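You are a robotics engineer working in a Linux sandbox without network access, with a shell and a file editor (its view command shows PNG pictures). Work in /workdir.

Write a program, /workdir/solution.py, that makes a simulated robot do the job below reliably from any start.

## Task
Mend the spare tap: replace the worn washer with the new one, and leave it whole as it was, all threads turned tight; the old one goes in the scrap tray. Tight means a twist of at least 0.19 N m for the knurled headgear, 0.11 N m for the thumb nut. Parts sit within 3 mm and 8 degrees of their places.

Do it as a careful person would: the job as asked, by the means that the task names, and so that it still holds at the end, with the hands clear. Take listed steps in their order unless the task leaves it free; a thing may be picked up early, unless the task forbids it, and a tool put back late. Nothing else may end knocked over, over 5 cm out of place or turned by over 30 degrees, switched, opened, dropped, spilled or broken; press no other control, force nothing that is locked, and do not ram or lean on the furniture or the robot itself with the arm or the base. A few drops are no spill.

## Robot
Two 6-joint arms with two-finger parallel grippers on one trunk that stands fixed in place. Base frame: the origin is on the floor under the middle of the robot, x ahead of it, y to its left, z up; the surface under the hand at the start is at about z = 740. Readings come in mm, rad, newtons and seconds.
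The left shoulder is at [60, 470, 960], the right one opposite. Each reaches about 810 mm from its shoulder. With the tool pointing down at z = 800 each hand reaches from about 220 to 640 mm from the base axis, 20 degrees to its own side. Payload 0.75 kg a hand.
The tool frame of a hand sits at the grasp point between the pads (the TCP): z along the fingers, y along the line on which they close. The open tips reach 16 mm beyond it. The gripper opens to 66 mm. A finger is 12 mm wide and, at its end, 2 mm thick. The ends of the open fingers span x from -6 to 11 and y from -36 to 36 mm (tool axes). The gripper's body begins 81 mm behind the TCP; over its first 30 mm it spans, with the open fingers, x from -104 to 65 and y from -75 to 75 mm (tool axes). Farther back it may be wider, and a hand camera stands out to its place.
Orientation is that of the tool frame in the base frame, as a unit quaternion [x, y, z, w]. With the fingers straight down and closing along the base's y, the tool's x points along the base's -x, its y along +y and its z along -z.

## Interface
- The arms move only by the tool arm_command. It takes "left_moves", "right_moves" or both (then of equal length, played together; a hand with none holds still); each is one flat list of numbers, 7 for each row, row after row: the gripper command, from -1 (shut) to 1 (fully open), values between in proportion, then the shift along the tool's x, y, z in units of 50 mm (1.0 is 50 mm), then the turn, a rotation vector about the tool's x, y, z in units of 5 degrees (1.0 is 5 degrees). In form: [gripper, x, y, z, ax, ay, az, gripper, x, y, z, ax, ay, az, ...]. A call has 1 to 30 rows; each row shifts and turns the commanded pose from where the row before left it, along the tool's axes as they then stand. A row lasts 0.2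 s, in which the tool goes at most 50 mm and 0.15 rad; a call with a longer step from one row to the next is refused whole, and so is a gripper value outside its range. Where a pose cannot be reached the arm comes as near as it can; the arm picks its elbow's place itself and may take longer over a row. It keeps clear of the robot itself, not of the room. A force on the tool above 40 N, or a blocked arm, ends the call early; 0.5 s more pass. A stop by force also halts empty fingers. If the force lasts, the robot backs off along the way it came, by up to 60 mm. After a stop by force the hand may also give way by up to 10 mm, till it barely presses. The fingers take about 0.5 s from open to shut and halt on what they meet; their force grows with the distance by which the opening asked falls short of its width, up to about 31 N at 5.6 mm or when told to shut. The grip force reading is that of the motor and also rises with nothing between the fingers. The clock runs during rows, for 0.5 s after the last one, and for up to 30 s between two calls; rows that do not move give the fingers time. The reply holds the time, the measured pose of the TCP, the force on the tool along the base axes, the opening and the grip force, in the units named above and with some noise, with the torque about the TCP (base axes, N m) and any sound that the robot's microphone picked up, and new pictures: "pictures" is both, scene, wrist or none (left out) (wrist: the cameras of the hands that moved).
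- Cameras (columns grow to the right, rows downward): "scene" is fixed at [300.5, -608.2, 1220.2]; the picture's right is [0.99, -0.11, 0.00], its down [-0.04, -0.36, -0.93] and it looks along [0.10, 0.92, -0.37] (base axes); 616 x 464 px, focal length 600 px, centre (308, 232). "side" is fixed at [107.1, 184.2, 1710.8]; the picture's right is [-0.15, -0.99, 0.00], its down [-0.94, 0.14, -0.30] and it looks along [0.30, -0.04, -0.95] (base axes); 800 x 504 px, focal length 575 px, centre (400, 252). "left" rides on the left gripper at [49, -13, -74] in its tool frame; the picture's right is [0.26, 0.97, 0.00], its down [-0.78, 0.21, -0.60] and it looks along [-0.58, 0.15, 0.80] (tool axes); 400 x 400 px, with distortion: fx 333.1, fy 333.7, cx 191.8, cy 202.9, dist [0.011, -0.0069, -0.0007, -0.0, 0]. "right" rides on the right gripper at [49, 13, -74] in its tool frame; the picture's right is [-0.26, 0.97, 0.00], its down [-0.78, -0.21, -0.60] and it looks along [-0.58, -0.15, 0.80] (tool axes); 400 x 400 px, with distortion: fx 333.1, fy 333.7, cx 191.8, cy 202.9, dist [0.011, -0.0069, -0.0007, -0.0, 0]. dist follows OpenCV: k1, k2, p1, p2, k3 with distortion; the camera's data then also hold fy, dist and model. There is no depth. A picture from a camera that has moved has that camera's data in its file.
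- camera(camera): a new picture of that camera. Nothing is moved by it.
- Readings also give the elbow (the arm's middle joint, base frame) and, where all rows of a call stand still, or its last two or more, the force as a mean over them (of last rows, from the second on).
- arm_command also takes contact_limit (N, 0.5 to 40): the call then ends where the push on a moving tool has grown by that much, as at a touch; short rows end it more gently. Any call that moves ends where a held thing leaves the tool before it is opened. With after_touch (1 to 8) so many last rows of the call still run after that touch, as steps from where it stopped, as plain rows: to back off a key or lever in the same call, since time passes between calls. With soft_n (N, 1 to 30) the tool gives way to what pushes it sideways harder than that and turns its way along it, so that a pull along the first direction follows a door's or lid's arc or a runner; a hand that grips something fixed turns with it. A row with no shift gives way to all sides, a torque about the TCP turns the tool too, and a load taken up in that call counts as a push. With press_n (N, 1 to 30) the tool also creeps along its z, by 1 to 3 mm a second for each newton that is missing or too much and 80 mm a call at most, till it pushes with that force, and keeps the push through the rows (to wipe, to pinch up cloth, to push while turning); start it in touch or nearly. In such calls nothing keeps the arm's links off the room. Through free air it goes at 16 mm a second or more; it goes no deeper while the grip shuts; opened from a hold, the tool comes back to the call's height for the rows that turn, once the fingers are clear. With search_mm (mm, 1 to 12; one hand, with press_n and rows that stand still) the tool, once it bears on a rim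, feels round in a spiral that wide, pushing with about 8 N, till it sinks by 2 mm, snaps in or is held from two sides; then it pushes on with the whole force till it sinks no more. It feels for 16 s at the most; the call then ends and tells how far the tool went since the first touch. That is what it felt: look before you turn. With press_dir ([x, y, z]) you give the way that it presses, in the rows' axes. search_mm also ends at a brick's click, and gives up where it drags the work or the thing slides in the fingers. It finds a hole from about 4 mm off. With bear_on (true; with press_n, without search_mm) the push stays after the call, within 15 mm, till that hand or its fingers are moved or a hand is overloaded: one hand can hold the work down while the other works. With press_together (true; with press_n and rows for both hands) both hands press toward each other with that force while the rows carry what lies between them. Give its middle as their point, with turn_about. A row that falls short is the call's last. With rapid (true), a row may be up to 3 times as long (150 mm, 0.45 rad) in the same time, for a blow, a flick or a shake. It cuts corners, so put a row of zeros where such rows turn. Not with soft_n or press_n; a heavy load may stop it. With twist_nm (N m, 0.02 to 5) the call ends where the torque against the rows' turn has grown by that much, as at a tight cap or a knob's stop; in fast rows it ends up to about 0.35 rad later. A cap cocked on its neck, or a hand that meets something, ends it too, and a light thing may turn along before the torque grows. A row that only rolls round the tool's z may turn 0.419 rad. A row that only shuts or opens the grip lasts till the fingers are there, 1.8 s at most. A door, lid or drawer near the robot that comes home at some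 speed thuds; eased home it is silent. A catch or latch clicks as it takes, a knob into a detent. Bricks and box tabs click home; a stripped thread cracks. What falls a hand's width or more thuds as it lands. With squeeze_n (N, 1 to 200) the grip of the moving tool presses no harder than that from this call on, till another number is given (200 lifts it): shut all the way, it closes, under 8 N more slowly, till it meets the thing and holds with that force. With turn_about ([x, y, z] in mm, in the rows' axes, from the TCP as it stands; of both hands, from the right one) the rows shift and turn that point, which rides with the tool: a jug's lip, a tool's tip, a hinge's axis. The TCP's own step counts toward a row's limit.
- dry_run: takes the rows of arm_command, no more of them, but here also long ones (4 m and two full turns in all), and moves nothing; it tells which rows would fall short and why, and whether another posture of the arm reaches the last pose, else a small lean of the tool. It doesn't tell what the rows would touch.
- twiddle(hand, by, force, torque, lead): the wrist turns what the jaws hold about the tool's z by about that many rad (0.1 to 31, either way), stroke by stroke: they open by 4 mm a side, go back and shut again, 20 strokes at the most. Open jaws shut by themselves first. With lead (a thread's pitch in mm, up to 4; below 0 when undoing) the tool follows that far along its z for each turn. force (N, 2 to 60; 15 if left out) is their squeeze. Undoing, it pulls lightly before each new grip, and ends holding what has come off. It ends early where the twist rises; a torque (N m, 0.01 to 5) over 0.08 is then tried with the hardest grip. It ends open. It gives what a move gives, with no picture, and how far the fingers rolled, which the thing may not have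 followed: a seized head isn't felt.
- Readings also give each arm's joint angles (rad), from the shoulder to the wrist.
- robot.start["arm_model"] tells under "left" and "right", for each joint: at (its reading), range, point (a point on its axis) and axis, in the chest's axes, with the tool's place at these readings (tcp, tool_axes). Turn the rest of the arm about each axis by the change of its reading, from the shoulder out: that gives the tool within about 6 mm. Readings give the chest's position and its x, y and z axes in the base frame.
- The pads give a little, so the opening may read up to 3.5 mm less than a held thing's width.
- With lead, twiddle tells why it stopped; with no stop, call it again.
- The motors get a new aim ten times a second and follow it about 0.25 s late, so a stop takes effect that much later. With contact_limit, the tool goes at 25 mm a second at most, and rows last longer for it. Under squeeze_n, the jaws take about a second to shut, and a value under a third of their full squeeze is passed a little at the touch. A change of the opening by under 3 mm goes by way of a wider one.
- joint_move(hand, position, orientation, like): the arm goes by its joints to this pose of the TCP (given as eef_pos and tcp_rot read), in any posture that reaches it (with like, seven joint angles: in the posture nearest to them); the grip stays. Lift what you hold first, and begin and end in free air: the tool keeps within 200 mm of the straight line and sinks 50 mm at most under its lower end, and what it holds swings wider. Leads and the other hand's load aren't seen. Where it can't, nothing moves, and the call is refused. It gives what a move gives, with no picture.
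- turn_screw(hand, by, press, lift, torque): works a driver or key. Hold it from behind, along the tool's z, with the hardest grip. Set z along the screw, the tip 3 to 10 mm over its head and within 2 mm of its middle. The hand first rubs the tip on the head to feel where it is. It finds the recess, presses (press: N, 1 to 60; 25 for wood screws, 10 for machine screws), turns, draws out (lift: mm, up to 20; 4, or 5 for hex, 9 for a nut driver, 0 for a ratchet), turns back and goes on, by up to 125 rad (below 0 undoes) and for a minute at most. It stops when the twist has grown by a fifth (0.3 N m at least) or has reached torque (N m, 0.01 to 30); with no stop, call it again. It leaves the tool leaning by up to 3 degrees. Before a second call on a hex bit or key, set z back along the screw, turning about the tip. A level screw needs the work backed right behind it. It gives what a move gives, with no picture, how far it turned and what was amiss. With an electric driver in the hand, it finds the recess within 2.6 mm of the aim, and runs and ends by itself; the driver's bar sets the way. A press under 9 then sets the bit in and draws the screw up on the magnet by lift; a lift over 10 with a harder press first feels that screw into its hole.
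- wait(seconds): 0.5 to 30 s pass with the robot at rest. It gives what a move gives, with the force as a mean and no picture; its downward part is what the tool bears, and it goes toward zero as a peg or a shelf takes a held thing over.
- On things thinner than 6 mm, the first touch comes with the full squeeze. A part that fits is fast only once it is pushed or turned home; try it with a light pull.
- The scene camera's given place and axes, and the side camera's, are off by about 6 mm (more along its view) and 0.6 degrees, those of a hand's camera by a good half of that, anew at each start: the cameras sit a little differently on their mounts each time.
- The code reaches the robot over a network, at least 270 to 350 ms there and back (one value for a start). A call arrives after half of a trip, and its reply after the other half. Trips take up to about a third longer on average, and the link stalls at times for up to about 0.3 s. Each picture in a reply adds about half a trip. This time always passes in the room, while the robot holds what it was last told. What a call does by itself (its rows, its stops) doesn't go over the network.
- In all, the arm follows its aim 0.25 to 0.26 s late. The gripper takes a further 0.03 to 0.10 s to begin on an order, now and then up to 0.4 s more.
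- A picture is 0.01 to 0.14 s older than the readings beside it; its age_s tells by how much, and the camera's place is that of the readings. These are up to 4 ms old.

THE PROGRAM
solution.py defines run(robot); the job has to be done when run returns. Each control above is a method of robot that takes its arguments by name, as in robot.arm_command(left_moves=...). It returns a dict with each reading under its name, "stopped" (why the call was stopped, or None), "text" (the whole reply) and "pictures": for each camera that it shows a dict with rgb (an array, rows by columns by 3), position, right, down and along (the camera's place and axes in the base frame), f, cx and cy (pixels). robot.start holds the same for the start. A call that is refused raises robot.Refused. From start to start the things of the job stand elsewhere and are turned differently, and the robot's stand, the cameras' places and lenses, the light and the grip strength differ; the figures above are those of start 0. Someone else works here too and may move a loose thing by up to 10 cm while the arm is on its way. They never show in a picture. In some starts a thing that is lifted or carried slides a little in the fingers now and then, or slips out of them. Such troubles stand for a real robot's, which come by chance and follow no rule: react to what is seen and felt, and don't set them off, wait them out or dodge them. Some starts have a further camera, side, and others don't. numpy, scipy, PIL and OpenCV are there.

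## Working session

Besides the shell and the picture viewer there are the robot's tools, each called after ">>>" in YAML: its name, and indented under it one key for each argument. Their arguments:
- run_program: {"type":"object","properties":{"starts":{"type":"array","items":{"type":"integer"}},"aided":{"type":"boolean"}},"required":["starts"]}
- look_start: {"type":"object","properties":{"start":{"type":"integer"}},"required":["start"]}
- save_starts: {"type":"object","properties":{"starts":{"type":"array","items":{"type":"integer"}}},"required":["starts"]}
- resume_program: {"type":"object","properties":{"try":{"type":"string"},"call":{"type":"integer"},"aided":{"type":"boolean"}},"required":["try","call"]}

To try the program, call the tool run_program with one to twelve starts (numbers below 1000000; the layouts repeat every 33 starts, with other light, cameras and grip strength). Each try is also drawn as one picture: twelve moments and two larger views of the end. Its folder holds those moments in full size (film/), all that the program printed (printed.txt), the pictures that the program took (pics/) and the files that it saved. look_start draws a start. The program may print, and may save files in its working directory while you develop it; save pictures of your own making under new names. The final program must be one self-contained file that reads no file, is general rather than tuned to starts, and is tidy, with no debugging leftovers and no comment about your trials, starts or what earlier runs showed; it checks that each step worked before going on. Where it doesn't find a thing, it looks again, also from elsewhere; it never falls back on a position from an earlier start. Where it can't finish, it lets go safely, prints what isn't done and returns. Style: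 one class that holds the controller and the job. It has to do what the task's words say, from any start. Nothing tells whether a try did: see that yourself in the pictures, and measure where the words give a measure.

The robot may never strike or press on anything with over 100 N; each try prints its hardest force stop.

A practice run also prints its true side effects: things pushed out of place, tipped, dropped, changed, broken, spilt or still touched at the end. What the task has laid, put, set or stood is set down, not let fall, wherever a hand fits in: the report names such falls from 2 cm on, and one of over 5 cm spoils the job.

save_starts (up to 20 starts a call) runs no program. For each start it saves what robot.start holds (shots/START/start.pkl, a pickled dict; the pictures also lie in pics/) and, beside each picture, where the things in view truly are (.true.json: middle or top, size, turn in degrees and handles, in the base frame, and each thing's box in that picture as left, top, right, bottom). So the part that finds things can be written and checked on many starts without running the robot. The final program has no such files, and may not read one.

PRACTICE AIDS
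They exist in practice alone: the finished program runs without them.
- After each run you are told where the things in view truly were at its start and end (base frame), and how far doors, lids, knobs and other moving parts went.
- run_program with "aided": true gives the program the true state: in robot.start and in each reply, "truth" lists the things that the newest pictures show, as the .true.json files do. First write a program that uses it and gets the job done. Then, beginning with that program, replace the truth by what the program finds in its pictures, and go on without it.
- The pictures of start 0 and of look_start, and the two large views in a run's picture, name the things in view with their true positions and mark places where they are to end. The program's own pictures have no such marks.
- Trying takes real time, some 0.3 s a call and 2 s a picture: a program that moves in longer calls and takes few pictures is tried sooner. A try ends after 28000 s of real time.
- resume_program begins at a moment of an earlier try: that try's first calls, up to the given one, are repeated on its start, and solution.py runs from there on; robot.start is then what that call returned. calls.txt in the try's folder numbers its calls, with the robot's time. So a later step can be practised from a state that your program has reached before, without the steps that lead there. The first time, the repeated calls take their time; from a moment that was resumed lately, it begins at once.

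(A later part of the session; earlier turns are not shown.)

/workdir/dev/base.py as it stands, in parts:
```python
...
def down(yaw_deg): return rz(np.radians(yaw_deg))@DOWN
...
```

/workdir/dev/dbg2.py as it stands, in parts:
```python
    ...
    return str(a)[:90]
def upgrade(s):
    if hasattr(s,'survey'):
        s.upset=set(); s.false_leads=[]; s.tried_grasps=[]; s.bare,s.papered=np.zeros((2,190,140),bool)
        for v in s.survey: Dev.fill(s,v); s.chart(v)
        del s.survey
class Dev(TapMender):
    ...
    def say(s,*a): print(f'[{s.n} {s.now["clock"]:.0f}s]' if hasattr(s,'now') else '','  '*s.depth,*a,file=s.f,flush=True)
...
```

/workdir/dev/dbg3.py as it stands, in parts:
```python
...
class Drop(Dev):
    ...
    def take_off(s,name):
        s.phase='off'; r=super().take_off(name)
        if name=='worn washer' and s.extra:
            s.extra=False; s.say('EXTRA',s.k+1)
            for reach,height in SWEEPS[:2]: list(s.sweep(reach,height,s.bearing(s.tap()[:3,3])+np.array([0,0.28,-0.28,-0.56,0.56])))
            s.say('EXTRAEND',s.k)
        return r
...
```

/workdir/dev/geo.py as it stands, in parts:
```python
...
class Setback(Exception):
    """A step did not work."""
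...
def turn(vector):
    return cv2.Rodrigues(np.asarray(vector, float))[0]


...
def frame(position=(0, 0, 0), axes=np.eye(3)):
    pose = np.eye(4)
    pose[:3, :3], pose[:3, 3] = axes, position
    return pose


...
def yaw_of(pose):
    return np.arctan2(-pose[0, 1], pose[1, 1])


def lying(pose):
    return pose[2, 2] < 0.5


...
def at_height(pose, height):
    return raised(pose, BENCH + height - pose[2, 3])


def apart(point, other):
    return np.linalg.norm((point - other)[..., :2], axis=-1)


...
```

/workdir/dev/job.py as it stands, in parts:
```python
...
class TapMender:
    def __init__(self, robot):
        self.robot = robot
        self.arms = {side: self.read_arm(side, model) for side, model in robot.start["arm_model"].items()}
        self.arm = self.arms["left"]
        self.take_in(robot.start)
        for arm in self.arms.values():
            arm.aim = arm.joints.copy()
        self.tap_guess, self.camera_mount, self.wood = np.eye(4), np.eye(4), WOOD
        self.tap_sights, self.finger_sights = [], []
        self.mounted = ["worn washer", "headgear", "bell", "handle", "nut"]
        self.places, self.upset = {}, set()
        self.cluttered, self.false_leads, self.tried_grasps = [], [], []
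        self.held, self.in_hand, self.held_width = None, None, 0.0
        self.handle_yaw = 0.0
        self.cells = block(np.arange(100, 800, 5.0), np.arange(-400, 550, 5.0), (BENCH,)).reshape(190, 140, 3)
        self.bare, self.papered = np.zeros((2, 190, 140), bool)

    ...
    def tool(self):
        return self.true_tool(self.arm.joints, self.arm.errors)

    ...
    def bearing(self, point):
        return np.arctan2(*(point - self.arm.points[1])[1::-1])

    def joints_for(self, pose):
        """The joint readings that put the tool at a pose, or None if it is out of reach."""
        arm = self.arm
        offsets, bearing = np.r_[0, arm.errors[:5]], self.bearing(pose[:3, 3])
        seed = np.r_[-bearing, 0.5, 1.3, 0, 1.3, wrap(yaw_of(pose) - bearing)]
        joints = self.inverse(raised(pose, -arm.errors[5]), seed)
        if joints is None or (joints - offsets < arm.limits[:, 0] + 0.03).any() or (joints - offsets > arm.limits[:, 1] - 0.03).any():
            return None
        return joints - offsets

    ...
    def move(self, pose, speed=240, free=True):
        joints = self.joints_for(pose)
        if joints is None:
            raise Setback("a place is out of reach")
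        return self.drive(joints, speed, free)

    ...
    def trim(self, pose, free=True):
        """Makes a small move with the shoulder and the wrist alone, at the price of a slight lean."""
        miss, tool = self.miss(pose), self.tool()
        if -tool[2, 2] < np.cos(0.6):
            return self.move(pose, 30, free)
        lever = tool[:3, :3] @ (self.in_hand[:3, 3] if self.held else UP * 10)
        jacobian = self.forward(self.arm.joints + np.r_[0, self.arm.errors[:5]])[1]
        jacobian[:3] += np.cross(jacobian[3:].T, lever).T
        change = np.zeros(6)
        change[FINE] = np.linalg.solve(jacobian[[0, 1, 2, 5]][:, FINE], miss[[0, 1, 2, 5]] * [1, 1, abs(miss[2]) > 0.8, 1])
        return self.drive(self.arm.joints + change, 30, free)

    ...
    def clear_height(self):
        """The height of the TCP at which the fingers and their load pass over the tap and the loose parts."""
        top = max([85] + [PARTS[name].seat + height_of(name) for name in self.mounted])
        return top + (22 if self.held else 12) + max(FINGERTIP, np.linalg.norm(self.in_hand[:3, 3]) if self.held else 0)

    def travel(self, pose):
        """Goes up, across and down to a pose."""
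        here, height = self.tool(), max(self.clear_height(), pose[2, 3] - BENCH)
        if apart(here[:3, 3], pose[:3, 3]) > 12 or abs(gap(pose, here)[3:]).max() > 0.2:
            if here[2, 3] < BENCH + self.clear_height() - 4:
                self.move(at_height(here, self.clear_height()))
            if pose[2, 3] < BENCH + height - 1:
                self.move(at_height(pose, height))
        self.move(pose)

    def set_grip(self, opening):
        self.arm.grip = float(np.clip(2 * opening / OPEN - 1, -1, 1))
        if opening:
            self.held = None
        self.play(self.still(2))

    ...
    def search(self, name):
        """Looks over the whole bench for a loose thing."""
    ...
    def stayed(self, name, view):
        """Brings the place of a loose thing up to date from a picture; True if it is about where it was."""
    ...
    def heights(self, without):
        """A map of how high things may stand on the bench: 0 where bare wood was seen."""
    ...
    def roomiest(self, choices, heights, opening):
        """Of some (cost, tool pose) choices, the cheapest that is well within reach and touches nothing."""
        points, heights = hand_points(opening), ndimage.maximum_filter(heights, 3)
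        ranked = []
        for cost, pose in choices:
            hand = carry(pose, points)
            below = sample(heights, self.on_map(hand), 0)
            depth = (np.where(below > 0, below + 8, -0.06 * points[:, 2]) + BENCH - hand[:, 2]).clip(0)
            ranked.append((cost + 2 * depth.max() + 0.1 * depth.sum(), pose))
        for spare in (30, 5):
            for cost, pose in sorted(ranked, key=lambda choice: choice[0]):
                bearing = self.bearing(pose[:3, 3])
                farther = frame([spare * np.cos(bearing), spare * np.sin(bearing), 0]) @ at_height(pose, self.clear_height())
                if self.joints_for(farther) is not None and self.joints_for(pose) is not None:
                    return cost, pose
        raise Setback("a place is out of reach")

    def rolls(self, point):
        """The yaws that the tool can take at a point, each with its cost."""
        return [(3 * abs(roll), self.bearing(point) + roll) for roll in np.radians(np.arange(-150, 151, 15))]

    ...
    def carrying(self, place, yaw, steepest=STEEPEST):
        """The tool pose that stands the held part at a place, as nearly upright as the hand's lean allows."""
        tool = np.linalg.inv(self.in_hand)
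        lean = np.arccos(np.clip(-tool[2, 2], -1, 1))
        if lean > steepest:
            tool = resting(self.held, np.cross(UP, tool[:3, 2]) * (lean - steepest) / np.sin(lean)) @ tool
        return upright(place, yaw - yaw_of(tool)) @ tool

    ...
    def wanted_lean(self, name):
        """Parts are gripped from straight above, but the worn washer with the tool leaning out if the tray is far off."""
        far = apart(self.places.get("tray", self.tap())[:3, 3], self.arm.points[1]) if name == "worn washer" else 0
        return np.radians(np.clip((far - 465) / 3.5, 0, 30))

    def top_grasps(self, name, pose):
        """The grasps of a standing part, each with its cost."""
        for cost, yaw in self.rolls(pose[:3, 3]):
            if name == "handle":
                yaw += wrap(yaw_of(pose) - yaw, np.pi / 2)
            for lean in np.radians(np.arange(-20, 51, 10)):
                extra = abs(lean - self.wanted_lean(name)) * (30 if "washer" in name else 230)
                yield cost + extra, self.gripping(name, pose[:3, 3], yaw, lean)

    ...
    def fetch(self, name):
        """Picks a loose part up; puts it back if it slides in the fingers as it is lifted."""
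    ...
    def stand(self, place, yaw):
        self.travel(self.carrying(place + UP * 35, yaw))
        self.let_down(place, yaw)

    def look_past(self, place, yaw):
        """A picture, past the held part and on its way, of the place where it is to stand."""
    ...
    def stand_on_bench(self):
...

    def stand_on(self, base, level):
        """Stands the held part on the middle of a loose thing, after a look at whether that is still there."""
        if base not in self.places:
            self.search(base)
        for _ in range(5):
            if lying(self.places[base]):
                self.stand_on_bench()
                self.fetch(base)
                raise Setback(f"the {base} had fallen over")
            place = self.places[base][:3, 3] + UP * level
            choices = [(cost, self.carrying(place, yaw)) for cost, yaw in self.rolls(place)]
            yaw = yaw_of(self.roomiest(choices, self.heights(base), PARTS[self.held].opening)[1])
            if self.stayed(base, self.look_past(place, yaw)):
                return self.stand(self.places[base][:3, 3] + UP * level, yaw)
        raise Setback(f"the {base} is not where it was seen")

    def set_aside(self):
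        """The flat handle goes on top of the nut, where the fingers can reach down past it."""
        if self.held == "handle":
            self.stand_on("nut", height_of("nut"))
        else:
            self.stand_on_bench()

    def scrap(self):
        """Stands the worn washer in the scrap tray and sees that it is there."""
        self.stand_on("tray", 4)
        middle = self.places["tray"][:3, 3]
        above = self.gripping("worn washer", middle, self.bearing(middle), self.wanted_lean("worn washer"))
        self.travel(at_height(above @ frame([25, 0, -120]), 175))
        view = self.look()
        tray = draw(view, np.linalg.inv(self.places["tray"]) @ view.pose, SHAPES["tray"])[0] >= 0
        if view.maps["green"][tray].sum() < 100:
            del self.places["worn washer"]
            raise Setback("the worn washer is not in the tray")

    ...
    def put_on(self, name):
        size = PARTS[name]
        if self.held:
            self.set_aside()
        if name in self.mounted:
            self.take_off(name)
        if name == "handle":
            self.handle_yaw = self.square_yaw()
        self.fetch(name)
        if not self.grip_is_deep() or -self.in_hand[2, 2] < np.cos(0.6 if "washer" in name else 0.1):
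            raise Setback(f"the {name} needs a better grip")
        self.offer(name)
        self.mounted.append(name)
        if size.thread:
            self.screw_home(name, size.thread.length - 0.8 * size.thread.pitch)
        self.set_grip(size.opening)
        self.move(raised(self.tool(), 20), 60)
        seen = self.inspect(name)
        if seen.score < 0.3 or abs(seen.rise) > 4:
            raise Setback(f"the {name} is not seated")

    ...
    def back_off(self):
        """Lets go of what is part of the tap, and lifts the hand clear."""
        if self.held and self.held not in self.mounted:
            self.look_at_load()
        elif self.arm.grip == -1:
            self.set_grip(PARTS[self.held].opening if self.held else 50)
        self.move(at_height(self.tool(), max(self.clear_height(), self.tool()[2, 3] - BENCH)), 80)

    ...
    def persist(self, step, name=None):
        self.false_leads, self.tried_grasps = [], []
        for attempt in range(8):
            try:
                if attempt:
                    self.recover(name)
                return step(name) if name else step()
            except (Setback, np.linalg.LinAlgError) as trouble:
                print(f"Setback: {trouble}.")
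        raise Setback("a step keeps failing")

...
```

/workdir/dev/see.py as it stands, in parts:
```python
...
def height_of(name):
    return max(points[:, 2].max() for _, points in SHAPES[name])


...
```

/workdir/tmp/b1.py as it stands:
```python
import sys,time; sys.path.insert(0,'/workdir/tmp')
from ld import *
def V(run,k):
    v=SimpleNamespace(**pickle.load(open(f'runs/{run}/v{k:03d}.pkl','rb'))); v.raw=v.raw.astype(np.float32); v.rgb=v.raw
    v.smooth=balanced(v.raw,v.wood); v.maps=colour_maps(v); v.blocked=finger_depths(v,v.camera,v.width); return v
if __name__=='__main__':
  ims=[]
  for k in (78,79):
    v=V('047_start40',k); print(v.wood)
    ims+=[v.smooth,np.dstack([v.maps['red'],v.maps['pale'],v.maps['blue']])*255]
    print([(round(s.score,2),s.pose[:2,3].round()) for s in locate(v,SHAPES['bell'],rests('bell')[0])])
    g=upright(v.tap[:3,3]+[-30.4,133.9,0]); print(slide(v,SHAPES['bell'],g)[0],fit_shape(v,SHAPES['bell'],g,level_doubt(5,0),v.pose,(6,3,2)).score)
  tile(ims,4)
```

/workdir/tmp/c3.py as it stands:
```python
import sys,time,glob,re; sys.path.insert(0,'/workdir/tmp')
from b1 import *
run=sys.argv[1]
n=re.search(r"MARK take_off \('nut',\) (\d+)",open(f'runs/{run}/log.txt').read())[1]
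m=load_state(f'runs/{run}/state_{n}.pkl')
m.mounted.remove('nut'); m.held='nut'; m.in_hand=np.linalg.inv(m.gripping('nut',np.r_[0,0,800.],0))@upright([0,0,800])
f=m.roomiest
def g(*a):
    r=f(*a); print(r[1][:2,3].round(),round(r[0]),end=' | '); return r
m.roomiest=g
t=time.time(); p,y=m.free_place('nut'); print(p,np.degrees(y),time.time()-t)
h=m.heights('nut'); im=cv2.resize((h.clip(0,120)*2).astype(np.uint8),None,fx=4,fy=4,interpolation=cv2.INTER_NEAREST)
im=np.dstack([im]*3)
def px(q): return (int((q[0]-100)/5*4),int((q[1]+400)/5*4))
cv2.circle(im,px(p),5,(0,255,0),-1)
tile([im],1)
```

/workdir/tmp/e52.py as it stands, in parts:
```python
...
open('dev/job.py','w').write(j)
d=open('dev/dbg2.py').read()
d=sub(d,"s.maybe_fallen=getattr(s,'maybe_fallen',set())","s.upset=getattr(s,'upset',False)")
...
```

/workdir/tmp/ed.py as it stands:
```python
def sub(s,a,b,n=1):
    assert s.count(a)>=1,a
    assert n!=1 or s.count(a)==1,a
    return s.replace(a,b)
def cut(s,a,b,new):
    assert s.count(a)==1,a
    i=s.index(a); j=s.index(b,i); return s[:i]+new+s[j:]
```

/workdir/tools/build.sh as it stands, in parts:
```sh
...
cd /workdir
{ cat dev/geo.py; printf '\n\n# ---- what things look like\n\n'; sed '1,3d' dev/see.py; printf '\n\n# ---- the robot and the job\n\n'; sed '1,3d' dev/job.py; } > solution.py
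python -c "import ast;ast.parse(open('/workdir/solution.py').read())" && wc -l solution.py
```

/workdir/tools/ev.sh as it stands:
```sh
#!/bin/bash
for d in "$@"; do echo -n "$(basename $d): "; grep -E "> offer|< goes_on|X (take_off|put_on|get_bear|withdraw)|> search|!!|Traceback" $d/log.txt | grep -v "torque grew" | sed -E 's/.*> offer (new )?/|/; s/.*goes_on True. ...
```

View /workdir/tmp/a.png

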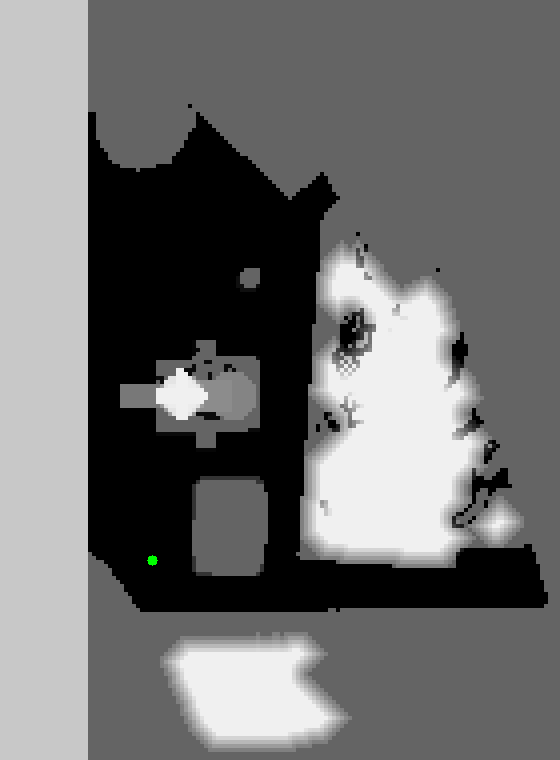

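```bash
cd /workdir && python - <<'EOF'
import sys; sys.path.insert(0,'tmp')
from ed import *
s=open('dev/job.py').read()
s=cut(s,'        for spare in (30, 5):','    def rolls(','''        best = (np.inf, None)
        for cost, pose in sorted(ranked, key=lambda choice: choice[0]):
            if cost < best[0] and self.joints_for(pose) is not None:
                for spare, penalty in ((5, 15), (30, 0)):
                    if self.joints_for(self.outward(at_height(pose, self.clear_height()), spare)) is not None:
                        best = min(best, (cost + penalty, pose), key=lambda choice: choice[0])
        if best[1] is None:
            raise Setback("a place is out of reach")
        return best

''')
s=sub(s,"the cheapest that is well within reach and touches nothing.","the cheapest, counting against each its lack of room and of reach.")
s=sub(s,'''    def joints_for(self, pose):''','''    def outward(self, pose, distance):
        return frame(turn(UP * self.bearing(pose[:3, 3])) @ [distance, 0, 0]) @ pose

    def joints_for(self, pose):''')
s=cut(s,'    def travel(self, pose):','    def set_grip(','''    def move_above(self, pose, height, speed=240):
        """Goes to a height over a pose, a little nearer to the shoulder if the arm is too short for that."""
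        poses = [self.outward(at_height(pose, height), -inward) for inward in range(0, 31, 10)]
        self.move(next((near for near in poses if self.joints_for(near) is not None), poses[0]), speed)

    def travel(self, pose):
        """Goes up, across and down to a pose."""
        here, height = self.tool(), max(self.clear_height(), pose[2, 3] - BENCH)
        if apart(here[:3, 3], pose[:3, 3]) > 12 or abs(gap(pose, here)[3:]).max() > 0.2:
            if here[2, 3] < BENCH + self.clear_height() - 4:
                self.move_above(here, self.clear_height())
            if pose[2, 3] < BENCH + height - 1:
                self.move_above(pose, height)
        self.move(pose)

''')
s=sub(s,"        self.move(at_height(self.tool(), max(self.clear_height(), self.tool()[2, 3] - BENCH)), 80)","        self.move_above(self.tool(), max(self.clear_height(), self.tool()[2, 3] - BENCH), 80)")
s=sub(s,"self.places, self.upset = {}, set()","self.places, self.stood, self.upset = {}, {}, set()")
s=sub(s,'''        self.travel(self.carrying(place + UP * 35, yaw))
''','''        self.stood[self.held] = place
        self.travel(self.carrying(place + UP * 35, yaw))
''')
s=cut(s,'    def stand_on(self, base, level):','        middle = self.places["tray"]','''    def stand_on(self, base, level):
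        """Stands the held part on the middle of a loose thing, after a look at whether that is still there."""
        place = self.places[base][:3, 3] + UP * level
        choices = [(cost, self.carrying(place, yaw)) for cost, yaw in self.rolls(place)]
        yaw = yaw_of(self.roomiest(choices, self.heights(base), PARTS[self.held].opening)[1])
        if not self.stayed(base, self.look_past(place, yaw)):
            raise Setback(f"the {base} is not where it was seen")
        self.stand(self.places[base][:3, 3] + UP * level, yaw)

    def set_aside(self):
        """The flat handle goes on top of the nut, where the fingers can reach down past it."""
        if self.held != "handle":
            self.stand_on_bench()
        elif "nut" in self.places and np.linalg.norm(self.places["nut"][:3, 3] - self.stood["nut"]) < 11:
            self.stand_on("nut", height_of("nut"))
        else:
            self.stand_on_bench()
            self.fetch("nut")
            self.stand_on_bench()
            raise Setback("the nut had left its place")

    def scrap(self):
        """Stands the worn washer in the scrap tray and sees that it is there."""
        if "tray" not in self.places:
            self.search("tray")
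        if -self.in_hand[2, 2] > np.cos(max(self.wanted_lean("worn washer") - 0.25, 0)):
            self.stand_on_bench()
            raise Setback("the worn washer needs a grip that reaches farther")
        self.stand_on("tray", 4)
''')
s=sub(s,"for attempt in range(8):","for attempt in range(10):")
open('dev/job.py','w').write(s)
s=open('dev/dbg2.py').read()
s=sub(s,"QUIET={","QUIET={'outward','move_above',")
s=sub(s,"def upgrade(s):\n","def upgrade(s):\n    if not hasattr(s,'stood'): s.stood={n:p[:3,3] for n,p in s.places.items()}\n")
open('dev/dbg2.py','w').write(s)
EOF
python tmp/c3.py 052_start64 | tail -c 300; grep -h "free_place" runs/052*/log.txt | sed -E 's/.*array\(\[([^]]*)\].*/\1/' | awk -F, '{printf "%d ", sqrt(($1-60)^2+($2-470)^2)}'; grep -h "let_down" -A12 runs/052*/log.txt | grep -c "sink"
```

```text
 [290.  10.] 149 | [290.  10.] 280 | [250. -15.] 107 | [250. -15.] 204 | [300. -15.] 99 | [300. -15.] 197 | [270. -35.] 64 | [270. -35.] 124 | [295. -40.] 18 | [295. -40.] 36 | [320. -30.] 15 | [320. -30.] 30 | [270. -60.] 79 | [270. -60.] 149 | [290. 300. 740.] -66.4734349603899 0.5178959369659424
473 378 473 324 473 518 473 324 473 483 473 337 473 539 473 312 473 497 473 368 473 309 473 496 473 362 473 450 473 503 473 532 473 503 473 335 473 470 473 402 473 467 473 294 473 368 473 563 473 286 473 365 473 302 473 329 473 414 473 364 473 343 473 465 473 295 473 347 473 357 473 471 473 505 473 328 473 469 473 491 141
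```

```bash
cd /workdir && python - <<'EOF'
import sys; sys.path.insert(0,'tmp')
from ed import *
s=open('dev/geo.py').read()
s=sub(s,'''def lying(pose):''','''def lean_of(pose):
    """How far a pose's z axis is from pointing straight down."""
    return np.arccos(np.clip(-pose[2, 2], -1, 1))


def lying(pose):''')
open('dev/geo.py','w').write(s)
s=open('dev/job.py').read()
s=sub(s,"if -tool[2, 2] < np.cos(0.6):","if lean_of(tool) > 0.6:")
s=sub(s,"lean = np.arccos(np.clip(-tool[2, 2], -1, 1))","lean = lean_of(tool)")
s=sub(s,'''if -self.in_hand[2, 2] > np.cos(max(self.wanted_lean("worn washer") - 0.25, 0)):''','''if lean_of(self.in_hand) < self.wanted_lean("worn washer") - 0.25:''')
s=sub(s,'''-self.in_hand[2, 2] < np.cos(0.6 if "washer" in name else 0.1):''','''lean_of(self.in_hand) > (0.6 if "washer" in name else 0.1):''')
s=sub(s,'(30 if "washer" in name else 230)','(30 if "washer" in name else 330)')
open('dev/job.py','w').write(s)
s=open('dev/dbg3.py').read()
s=sub(s,"        s.phase='off'; r=",'''        if s.plan and s.plan[1]=='moved' and name==s.plan[2]:
            n=s.plan[0]; s.places[n]=frame(s.plan[3])@s.places[n]; s.stood[n]=s.places[n][:3,3]; s.say('INJECT',s.plan); s.plan=None
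        s.phase='off'; r=''')
open('dev/dbg3.py','w').write(s)
EOF
cat > solution.py <<'EOF'
import sys; sys.path.insert(0,'/workdir/dev')
import dbg3
def run(robot):
    dbg3.run(robot,{70:('nut','moved','handle',(20,50,0)),71:('nut','moved','handle',(0,-60,0)),126:('tray','moved','worn washer',(-20,280,0)),
      72:('new washer','on',0.5),73:('new washer','on',0.3),74:('nut','off',0.6),76:('bell','on',0.3),78:('handle','on',0.3),79:('worn washer','off',0.4),80:('nut','on',0.3)})
EOF
```

```text
(no output)
```

>>> run_program:
  starts: [64,70,71,126,72,73,74,76,78,79,80]
  aided: true

```text
start 64: the program ran to its end; ended at 1156 s after 534 calls; force stops 0; side effects: none; picture: runs/053_start64/film.png
truly, at the start (base frame, mm): new washer middle [422.0, -42.0, 759.0], turned 52.0 degrees; bell cover middle [336.0, 100.0, 838.0], turned -90.0 degrees; cross handle middle [336.0, 100.0, 870.0], turned -90.0 degrees; thumb nut middle [336.0, 100.0, 885.0], turned -90.0 degrees; scrap top [391.0, 265.0, 744.0], turned -88.0 degrees; tap leaflet middle [590.0, 105.0, 873.0], turned -85.0 degrees; red tin middle [291.0, -235.0, 763.0], turned 0.0 degrees; scrap tray middle [391.0, 265.0, 753.0], turned -88.0 degrees; yellow tin middle [471.0, -235.0, 763.0], turned 0.0 degrees; rice rack middle [331.0, -375.0, 755.0], turned -90.0 degrees
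truly, at the end (base frame, mm): new washer middle [336.0, 99.0, 817.0], turned 47.0 degrees; bell cover middle [337.0, 99.0, 838.0], turned -90.0 degrees; cross handle middle [336.0, 100.0, 870.0], turned -13.0 degrees; thumb nut middle [336.0, 100.0, 885.0], turned 59.0 degrees; worn washer middle [395.0, 262.0, 763.0], turned -114.0 degrees; scrap top [393.0, 265.0, 744.0], turned -88.0 degrees; scrap tray middle [393.0, 265.0, 753.0], turned -88.0 degrees; long spoon middle [234.0, -451.0, 757.0], turned -90.0 degrees; spoon rest middle [234.0, -448.0, 748.0], turned -90.0 degrees; rice rack middle [331.0, -375.0, 755.0], turned -90.0 degrees; divider middle [341.0, -541.0, 755.0], turned -30.0 degrees; red tin middle [291.0, -235.0, 763.0], turned 0.0 degrees; tiffin frame middle [446.0, -450.0, 820.0], turned -90.0 degrees; tap leaflet middle [590.0, 105.0, 873.0], turned -85.0 degrees; yellow tin middle [471.0, -235.0, 763.0], turned 0.0 degrees
The tap is mended.
calls 534 looks 60 clock 1156.2

start 70: the program ran to its end; ended at 1276 s after 591 calls; force stops 0; side effects: none; picture: runs/053_start70/film.png
truly, at the start (base frame, mm): new washer middle [339.0, 35.0, 759.0], turned 17.0 degrees; bell cover middle [386.0, 150.0, 838.0], turned -90.0 degrees; cross handle middle [386.0, 150.0, 870.0], turned -90.0 degrees; thumb nut middle [386.0, 150.0, 885.0], turned -90.0 degrees; scrap top [441.0, 315.0, 744.0], turned -88.0 degrees; red tin middle [341.0, -185.0, 763.0], turned 0.0 degrees; yellow tin middle [521.0, -185.0, 763.0], turned 0.0 degrees; tap leaflet middle [645.0, 119.0, 873.0], turned -99.0 degrees; scrap tray middle [441.0, 315.0, 753.0], turned -88.0 degrees
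truly, at the end (base frame, mm): new washer middle [386.0, 149.0, 817.0], turned 31.0 degrees; bell cover middle [386.0, 149.0, 838.0], turned -90.0 degrees; cross handle middle [386.0, 150.0, 870.0], turned -92.0 degrees; thumb nut middle [386.0, 150.0, 885.0], turned 56.0 degrees; worn washer middle [442.0, 314.0, 763.0], turned -68.0 degrees; scrap top [441.0, 315.0, 744.0], turned -88.0 degrees; scrap tray middle [441.0, 315.0, 753.0], turned -88.0 degrees; long spoon middle [284.0, -401.0, 757.0], turned -90.0 degrees; spoon rest middle [284.0, -398.0, 748.0], turned -90.0 degrees; divider middle [391.0, -491.0, 755.0], turned -30.0 degrees; rice rack middle [381.0, -325.0, 755.0], turned -90.0 degrees; tiffin frame middle [496.0, -400.0, 820.0], turned -90.0 degrees; red tin middle [341.0, -185.0, 763.0], turned 0.0 degrees; tap leaflet middle [645.0, 119.0, 873.0], turned -99.0 degrees
Setback: the nut is not where it was seen.
Setback: the nut had left its place.
The tap is mended.
calls 591 looks 79 clock 1275.5

start 71: the program ran to its end; ended at 1256 s after 595 calls; force stops 0; side effects: none; picture: runs/053_start71/film.png
truly, at the start (base frame, mm): new washer middle [506.0, 81.0, 759.0], turned 0.0 degrees; bell cover middle [336.0, 100.0, 838.0], turned -90.0 degrees; cross handle middle [336.0, 100.0, 870.0], turned -90.0 degrees; thumb nut middle [336.0, 100.0, 885.0], turned -90.0 degrees; scrap top [391.0, 265.0, 744.0], turned -88.0 degrees; red tin middle [291.0, -235.0, 763.0], turned 0.0 degrees; scrap tray middle [391.0, 265.0, 753.0], turned -88.0 degrees; yellow tin middle [471.0, -235.0, 763.0], turned 0.0 degrees; tap leaflet middle [658.0, 104.0, 873.0], turned -84.0 degrees
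truly, at the end (base frame, mm): new washer middle [336.0, 100.0, 817.0], turned 33.0 degrees; bell cover middle [336.0, 100.0, 838.0], turned -89.0 degrees; cross handle middle [336.0, 100.0, 870.0], turned -91.0 degrees; thumb nut middle [336.0, 100.0, 885.0], turned 62.0 degrees; scrap top [393.0, 265.0, 744.0], turned -88.0 degrees; scrap tray middle [393.0, 265.0, 753.0], turned -88.0 degrees; long spoon middle [234.0, -451.0, 757.0], turned -90.0 degrees; spoon rest middle [234.0, -448.0, 748.0], turned -90.0 degrees; rice rack middle [331.0, -375.0, 755.0], turned -90.0 degrees; divider middle [341.0, -541.0, 755.0], turned -30.0 degrees; red tin middle [291.0, -235.0, 763.0], turned 0.0 degrees; tiffin frame middle [446.0, -450.0, 820.0], turned -90.0 degrees; tap leaflet middle [658.0, 104.0, 873.0], turned -84.0 degrees; yellow tin middle [471.0, -235.0, 763.0], turned 0.0 degrees
Setback: the nut is not where it was seen.
Setback: the nut had left its place.
The tap is mended.
calls 595 looks 79 clock 1256.4

start 126: the program ran to its end; ended at 1217 s after 585 calls; force stops 0; side effects: none; picture: runs/053_start126/film.png
truly, at the start (base frame, mm): new washer middle [370.0, 232.0, 759.0], turned 18.0 degrees; bell cover middle [336.0, 100.0, 838.0], turned -90.0 degrees; cross handle middle [336.0, 100.0, 870.0], turned -90.0 degrees; thumb nut middle [336.0, 100.0, 885.0], turned -90.0 degrees; scrap top [306.0, -60.0, 744.0], turned 146.0 degrees; scrap tray middle [306.0, -60.0, 753.0], turned 146.0 degrees; red tin middle [291.0, -235.0, 763.0], turned 0.0 degrees; yellow tin middle [471.0, -235.0, 763.0], turned 0.0 degrees
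truly, at the end (base frame, mm): bell cover middle [336.0, 99.0, 838.0], turned -89.0 degrees; cross handle middle [336.0, 100.0, 870.0], turned 3.0 degrees; thumb nut middle [336.0, 100.0, 885.0], turned 15.0 degrees; worn washer middle [305.0, -57.0, 763.0], turned -39.0 degrees; scrap top [306.0, -60.0, 744.0], turned 146.0 degrees; long spoon middle [234.0, -451.0, 757.0], turned -90.0 degrees; spoon rest middle [234.0, -448.0, 748.0], turned -90.0 degrees; rice rack middle [331.0, -375.0, 755.0], turned -90.0 degrees; red tin middle [291.0, -235.0, 763.0], turned 0.0 degrees; divider middle [341.0, -541.0, 755.0], turned -30.0 degrees; tiffin frame middle [446.0, -450.0, 820.0], turned -90.0 degrees; tap leaflet middle [636.0, 104.0, 873.0], turned -102.0 degrees; yellow tin middle [471.0, -235.0, 763.0], turned 0.0 degrees
Setback: the tray is not where it was seen.
Setback: the tray is not where it was seen.
Setback: the worn washer needs a grip that reaches farther.
The tap is mended.
calls 585 looks 87 clock 1216.4

start 72: the program ran to its end; ended at 1357 s after 643 calls; force stops 0; side effects: none; picture: runs/053_start72/film.png
truly, at the start (base frame, mm): new washer middle [324.0, 78.0, 759.0], turned 50.0 degrees; bell cover middle [436.0, 100.0, 838.0], turned -90.0 degrees; cross handle middle [436.0, 100.0, 870.0], turned -90.0 degrees; thumb nut middle [436.0, 100.0, 885.0], turned -90.0 degrees; scrap top [491.0, 265.0, 744.0], turned -88.0 degrees; scrap tray middle [491.0, 265.0, 753.0], turned -88.0 degrees; red tin middle [391.0, -235.0, 763.0], turned 0.0 degrees
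truly, at the end (base frame, mm): new washer middle [435.0, 101.0, 817.0], turned 57.0 degrees; bell cover middle [437.0, 99.0, 838.0], turned -100.0 degrees; cross handle middle [436.0, 100.0, 870.0], turned -176.0 degrees; thumb nut middle [436.0, 100.0, 885.0], turned 55.0 degrees; scrap top [493.0, 264.0, 744.0], turned -88.0 degrees; scrap tray middle [493.0, 264.0, 753.0], turned -88.0 degrees; long spoon middle [334.0, -451.0, 757.0], turned -90.0 degrees; spoon rest middle [334.0, -448.0, 748.0], turned -90.0 degrees; rice rack middle [431.0, -375.0, 755.0], turned -90.0 degrees; divider middle [441.0, -541.0, 755.0], turned -30.0 degrees; red tin middle [391.0, -235.0, 763.0], turned 0.0 degrees; tiffin frame middle [546.0, -450.0, 820.0], turned -90.0 degrees
Setback: the new washer does not go on.
The tap is mended.
calls 643 looks 68 clock 1356.7

start 73: the program ran to its end; ended at 1582 s after 737 calls; force stops 0; side effects: none; picture: runs/053_start73/film.png
truly, at the start (base frame, mm): new washer middle [242.0, -41.0, 759.0], turned -148.0 degrees; bell cover middle [336.0, 100.0, 838.0], turned -90.0 degrees; cross handle middle [336.0, 100.0, 870.0], turned -90.0 degrees; thumb nut middle [336.0, 100.0, 885.0], turned -90.0 degrees; scrap top [391.0, 265.0, 744.0], turned -88.0 degrees; red tin middle [291.0, -235.0, 763.0], turned 0.0 degrees; scrap tray middle [391.0, 265.0, 753.0], turned -88.0 degrees; tap leaflet middle [622.0, 75.0, 873.0], turned -82.0 degrees; yellow tin middle [471.0, -235.0, 763.0], turned 0.0 degrees
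truly, at the end (base frame, mm): new washer middle [337.0, 100.0, 817.0], turned -68.0 degrees; bell cover middle [337.0, 100.0, 838.0], turned 5.0 degrees; cross handle middle [336.0, 100.0, 870.0], turned -86.0 degrees; thumb nut middle [336.0, 100.0, 885.0], turned -29.0 degrees; worn washer middle [382.0, 257.0, 763.0], turned -66.0 degrees; scrap top [380.0, 256.0, 744.0], turned -86.0 degrees; scrap tray middle [380.0, 256.0, 753.0], turned -86.0 degrees; long spoon middle [234.0, -451.0, 757.0], turned -90.0 degrees; spoon rest middle [234.0, -448.0, 748.0], turned -90.0 degrees; rice rack middle [331.0, -375.0, 755.0], turned -90.0 degrees; divider middle [341.0, -541.0, 755.0], turned -30.0 degrees; red tin middle [291.0, -235.0, 763.0], turned 0.0 degrees; tiffin frame middle [446.0, -450.0, 820.0], turned -90.0 degrees; yellow tin middle [471.0, -235.0, 763.0], turned 0.0 degrees
Setback: the new washer slipped in the fingers.
Setback: the new washer needs a better grip.
Setback: the new washer is not between the fingers.
Setback: the new washer needs a better grip.
Setback: the bell needs a better grip.
The tap is mended.
calls 737 looks 127 clock 1581.5

start 74: the program ran to its end; ended at 1659 s after 747 calls; force stops 3, the hardest at 52 N; side effects: none; picture: runs/053_start74/film.png
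truly, at the start (base frame, mm): new washer middle [289.0, -33.0, 759.0], turned -42.0 degrees; bell cover middle [336.0, 100.0, 838.0], turned -90.0 degrees; cross handle middle [336.0, 100.0, 870.0], turned -90.0 degrees; thumb nut middle [336.0, 100.0, 885.0], turned -90.0 degrees; scrap top [391.0, 265.0, 744.0], turned -88.0 degrees; red tin middle [291.0, -235.0, 763.0], turned 0.0 degrees; yellow tin middle [471.0, -235.0, 763.0], turned 0.0 degrees; scrap tray middle [391.0, 265.0, 753.0], turned -88.0 degrees; tap leaflet middle [612.0, 85.0, 873.0], turned -95.0 degrees; rice rack middle [331.0, -375.0, 755.0], turned -90.0 degrees
truly, at the end (base frame, mm): new washer middle [336.0, 99.0, 817.0], turned -30.0 degrees; bell cover middle [337.0, 99.0, 838.0], turned -90.0 degrees; cross handle middle [336.0, 100.0, 870.0], turned 173.0 degrees; thumb nut middle [336.0, 100.0, 885.0], turned -44.0 degrees; worn washer middle [391.0, 265.0, 763.0], turned -68.0 degrees; scrap top [391.0, 265.0, 744.0], turned -88.0 degrees; scrap tray middle [391.0, 265.0, 753.0], turned -88.0 degrees; long spoon middle [234.0, -451.0, 757.0], turned -90.0 degrees; spoon rest middle [234.0, -448.0, 748.0], turned -90.0 degrees; rice rack middle [331.0, -375.0, 755.0], turned -90.0 degrees; divider middle [341.0, -541.0, 755.0], turned -30.0 degrees; red tin middle [291.0, -235.0, 763.0], turned 0.0 degrees; tiffin frame middle [446.0, -450.0, 820.0], turned -90.0 degrees; tap leaflet middle [612.0, 85.0, 873.0], turned -95.0 degrees; yellow tin middle [471.0, -235.0, 763.0], turned 0.0 degrees
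Setback: the nut slipped in the fingers.
Setback: the nut slipped in the fingers.
Setback: the nut is not between the fingers.
Setback: the nut is not between the fingers.
Setback: the nut is not where it was seen.
Setback: the arm was stopped on its way.
Setback: the arm was stopped on its way.
Setback: the nut slipped in the fingers.
Setback: the nut had left its place.
The tap is mended.
calls 747 looks 124 clock 1658.4

start 76: the program ran to its end; ended at 1638 s after 776 calls; force stops 0; side effects: none; picture: runs/053_start76/film.png
truly, at the start (base frame, mm): new washer middle [348.0, -4.0, 759.0], turned -83.0 degrees; bell cover middle [386.0, 100.0, 838.0], turned -90.0 degrees; cross handle middle [386.0, 100.0, 870.0], turned -90.0 degrees; thumb nut middle [386.0, 100.0, 885.0], turned -90.0 degrees; scrap top [441.0, 265.0, 744.0], turned -88.0 degrees; scrap tray middle [441.0, 265.0, 753.0], turned -88.0 degrees; red tin middle [341.0, -235.0, 763.0], turned 0.0 degrees; tap leaflet middle [629.0, 121.0, 873.0], turned -88.0 degrees; yellow tin middle [521.0, -235.0, 763.0], turned 0.0 degrees
truly, at the end (base frame, mm): new washer middle [387.0, 99.0, 817.0], turned -73.0 degrees; bell cover middle [301.0, 240.0, 760.0], turned 33.0 degrees; cross handle middle [270.0, 184.0, 746.0], turned -56.0 degrees; knurled headgear middle [386.0, 100.0, 848.0], turned -82.0 degrees; thumb nut middle [328.0, 203.0, 748.0], turned -1.0 degrees; worn washer middle [442.0, 265.0, 763.0], turned -114.0 degrees; scrap top [441.0, 265.0, 744.0], turned -88.0 degrees; scrap tray middle [441.0, 265.0, 753.0], turned -88.0 degrees; long spoon middle [284.0, -451.0, 757.0], turned -90.0 degrees; spoon rest middle [284.0, -448.0, 748.0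], turned -90.0 degrees; rice rack middle [381.0, -375.0, 755.0], turned -90.0 degrees; red tin middle [341.0, -235.0, 763.0], turned 0.0 degrees; divider middle [391.0, -541.0, 755.0], turned -30.0 degrees; tap leaflet middle [629.0, 121.0, 873.0], turned -88.0 degrees; tiffin frame middle [496.0, -450.0, 820.0], turned -90.0 degrees
Setback: the bell slipped in the fingers.
Setback: the bell is nowhere to be seen.
Setback: the bell is nowhere to be seen.
Setback: the bell is nowhere to be seen.
Setback: the bell is nowhere to be seen.
Setback: the bell is nowhere to be seen.
Setback: the bell is nowhere to be seen.
Setback: the bell is nowhere to be seen.
Setback: the bell is nowhere to be seen.
Setback: the bell is nowhere to be seen.
Stopped because a step keeps failing. Not done: fitting the bell, fitting the handle, fitting the nut.
calls 776 looks 245 clock 1638.0

start 78: the program ran to its end; ended at 1257 s after 601 calls; force stops 0; side effects: none; picture: runs/053_start78/film.png
truly, at the start (base frame, mm): new washer middle [372.0, 136.0, 759.0], turned 165.0 degrees; bell cover middle [436.0, 100.0, 838.0], turned -90.0 degrees; cross handle middle [436.0, 100.0, 870.0], turned -90.0 degrees; thumb nut middle [436.0, 100.0, 885.0], turned -90.0 degrees; scrap top [491.0, 265.0, 744.0], turned -88.0 degrees; red tin middle [391.0, -235.0, 763.0], turned 0.0 degrees; scrap tray middle [491.0, 265.0, 753.0], turned -88.0 degrees
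truly, at the end (base frame, mm): new washer middle [436.0, 100.0, 817.0], turned -163.0 degrees; bell cover middle [436.0, 99.0, 838.0], turned -37.0 degrees; cross handle middle [436.0, 100.0, 870.0], turned 4.0 degrees; thumb nut middle [436.0, 100.0, 885.0], turned 69.0 degrees; worn washer middle [492.0, 263.0, 763.0], turned -71.0 degrees; scrap top [491.0, 265.0, 744.0], turned -88.0 degrees; scrap tray middle [491.0, 265.0, 753.0], turned -88.0 degrees; long spoon middle [334.0, -451.0, 757.0], turned -90.0 degrees; spoon rest middle [334.0, -448.0, 748.0], turned -90.0 degrees; rice rack middle [431.0, -375.0, 755.0], turned -90.0 degrees; red tin middle [391.0, -235.0, 763.0], turned 0.0 degrees; divider middle [441.0, -541.0, 755.0], turned -30.0 degrees; tiffin frame middle [546.0, -450.0, 820.0], turned -90.0 degrees
Setback: the handle slipped in the fingers.
Setback: the handle needs a better grip.
The tap is mended.
calls 601 looks 82 clock 1256.7

start 79: the program ran to its end; ended at 1675 s after 825 calls; force stops 0; side effects: none; picture: runs/053_start79/film.png
truly, at the start (base frame, mm): new washer middle [325.0, 65.0, 759.0], turned -42.0 degrees; bell cover middle [436.0, 100.0, 838.0], turned -90.0 degrees; cross handle middle [436.0, 100.0, 870.0], turned -90.0 degrees; thumb nut middle [436.0, 100.0, 885.0], turned -90.0 degrees; scrap top [491.0, 265.0, 744.0], turned -88.0 degrees; red tin middle [391.0, -235.0, 763.0], turned 0.0 degrees
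truly, at the end (base frame, mm): new washer middle [437.0, 100.0, 817.0], turned -30.0 degrees; bell cover middle [437.0, 99.0, 838.0], turned -91.0 degrees; cross handle middle [436.0, 100.0, 870.0], turned -84.0 degrees; thumb nut middle [436.0, 100.0, 885.0], turned 71.0 degrees; scrap top [492.0, 264.0, 744.0], turned -88.0 degrees; scrap tray middle [492.0, 264.0, 753.0], turned -88.0 degrees; long spoon middle [334.0, -451.0, 757.0], turned -90.0 degrees; spoon rest middle [334.0, -448.0, 748.0], turned -90.0 degrees; rice rack middle [431.0, -375.0, 755.0], turned -90.0 degrees; red tin middle [391.0, -235.0, 763.0], turned 0.0 degrees; divider middle [441.0, -541.0, 755.0], turned -30.0 degrees
Setback: the worn washer slipped in the fingers.
Setback: the handle does not go on.
Setback: the handle does not go on.
The tap is mended.
calls 825 looks 102 clock 1675.1

start 80: the program ran to its end; ended at 1483 s after 670 calls; force stops 0; side effects: none; picture: runs/053_start80/film.png
truly, at the start (base frame, mm): new washer middle [316.0, 21.0, 759.0], turned -55.0 degrees; bell cover middle [436.0, 100.0, 838.0], turned -90.0 degrees; cross handle middle [436.0, 100.0, 870.0], turned -90.0 degrees; thumb nut middle [436.0, 100.0, 885.0], turned -90.0 degrees; scrap top [491.0, 265.0, 744.0], turned -88.0 degrees; red tin middle [391.0, -235.0, 763.0], turned 0.0 degrees; scrap tray middle [491.0, 265.0, 753.0], turned -88.0 degrees
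truly, at the end (base frame, mm): new washer middle [436.0, 100.0, 817.0], turned -38.0 degrees; bell cover middle [437.0, 99.0, 838.0], turned -101.0 degrees; cross handle middle [436.0, 100.0, 870.0], turned -175.0 degrees; thumb nut middle [436.0, 100.0, 885.0], turned 108.0 degrees; scrap top [492.0, 265.0, 744.0], turned -88.0 degrees; scrap tray middle [492.0, 265.0, 753.0], turned -88.0 degrees; long spoon middle [334.0, -451.0, 757.0], turned -90.0 degrees; spoon rest middle [334.0, -448.0, 748.0], turned -90.0 degrees; rice rack middle [431.0, -375.0, 755.0], turned -90.0 degrees; red tin middle [391.0, -235.0, 763.0], turned 0.0 degrees; divider middle [441.0, -541.0, 755.0], turned -30.0 degrees; tiffin frame middle [546.0, -450.0, 820.0], turned -90.0 degrees
Setback: the nut slipped in the fingers.
Setback: the nut is not between the fingers.
Setback: the nut needs a better grip.
Setback: the nut is not between the fingers.
Setback: the nut is not between the fingers.
Setback: the nut is not between the fingers.
Setback: the nut is not between the fingers.
Setback: the nut needs a better grip.
The tap is mended.
calls 670 looks 107 clock 1482.6
```

```bash
cd /workdir; tools/ev.sh runs/053* | cut -c1-700
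```

```text
053_start126: search@221(tray) X@251(the tray is not where it was seen) X@256(the tray is not where it was seen) X@272(the worn washer needs a grip that reaches farther) |washer T |headgear T |bell T |handle T |nut T calls 585 looks 87 clock 1216.4
053_start64: |washer T |headgear T |bell T |handle T |nut T calls 534 looks 60 clock 1156.2
053_start70: search@115(nut) X@125(the nut is not where it was seen) X@168(the nut had left its place) |washer T |headgear T |bell T |handle T |nut T calls 591 looks 79 clock 1275.5
053_start71: search@119(nut) X@130(the nut is not where it was seen) X@170(the nut had left its place) |washer T |headgear T |bell T |handle T |nut T calls 595 looks 79 clock 1256.4
053_start72: |washer f f f f f f f X@345(the new washer does not go on) |washer T |headgear T |bell T |handle T |nut T calls 643 looks 68 clock 1356.7
053_start73: |washer [224 503s]        !! arm_command {'heard': 'thud'} X@224(the new washer slipped in the fingers) search@230(new washer) X@252(the new washer needs a better grip) search@281(new washer) X@302(the new washer is not between the fingers) search@309(new washer) search@334(new washer) X@375(the new washer needs a better grip) |washer f T |headgear T search@522(bell) X@539(the bell needs a better grip) |bell T |handle T |nut T calls 737 looks 127 clock 1581.5
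053_start74: [91 221s]            !! arm_command {'heard': 'thud'} X@91(the nut slipped in the fingers) search@97(nut) !!@124 arm_command {'stopped': 'stopped in row 11 (left hand): the X@124(the nut slipped in the fingers) search@130(nut) X@148(the nut is not between the fingers) X@158(the nut is not between the fingers) X@206(the nut is not where it was seen) !!@239 arm_command {'stopped': 'stopped in row 7 (left hand): the  X@239(the arm was stopped on its way) !!@246 arm_command {'stopped': 'stopped in row 7 (left hand): the  X@246(the arm was stopped on its way) !!@253 arm_command {'stopped': 'stopped in row 7 (left hand): the  X@253(the nut slipped in the fingers) search@283(nut) X@322
053_start76: |washer T |headgear T |bell X@350(the bell slipped in the fingers) search@356(bell) search@390(bell) search@426(bell) search@461(bell) X@492(the bell is nowhere to be seen) search@497(bell) X@527(the bell is nowhere to be seen) search@532(bell) X@562(the bell is nowhere to be seen) search@567(bell) X@597(the bell is nowhere to be seen) search@602(bell) X@632(the bell is nowhere to be seen) search@637(bell) X@667(the bell is nowhere to be seen) search@672(bell) X@702(the bell is nowhere to be seen) search@707(bell) X@737(the bell is nowhere to be seen) search@742(bell) X@772(the bell is nowhere to be seen) calls 776 looks 245 clock 1638.0
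053_start78: |washer T |headgear T search@343(bell) |bell T |handle [414 880s]        !! arm_command {'heard': 'thud'} X@414(the handle slipped in the fingers) search@432(handle) X@450(the handle needs a better grip) |handle T |nut T calls 601 looks 82 clock 1256.7
053_start79: [210 478s]            !! arm_command {'heard': 'thud'} X@210(the worn washer slipped in the fingers) search@216(worn washer) |washer T |headgear T |bell T |handle f f f f f f f X@503(the handle does not go on) search@536(handle) |handle f f f f f f f X@666(the handle does not go on) |handle T |nut T calls 825 looks 102 clock 1675.1
053_start80: |washer T |headgear T |bell T |handle T |nut [426 939s]        !! arm_command {'heard': 'thud'} X@426(the nut slipped in the fingers) search@433(nut) X@463(the nut is not between the fingers) X@482(the nut needs a better grip) X@511(the nut is not between the fingers) X@522(the nut is not between the fingers) X@534(the nut is not between the fingers) X@546(the nut is not between the fingers) X@568(the nut needs a better grip) |nut T calls 670 looks 107 clock 1482.6
```

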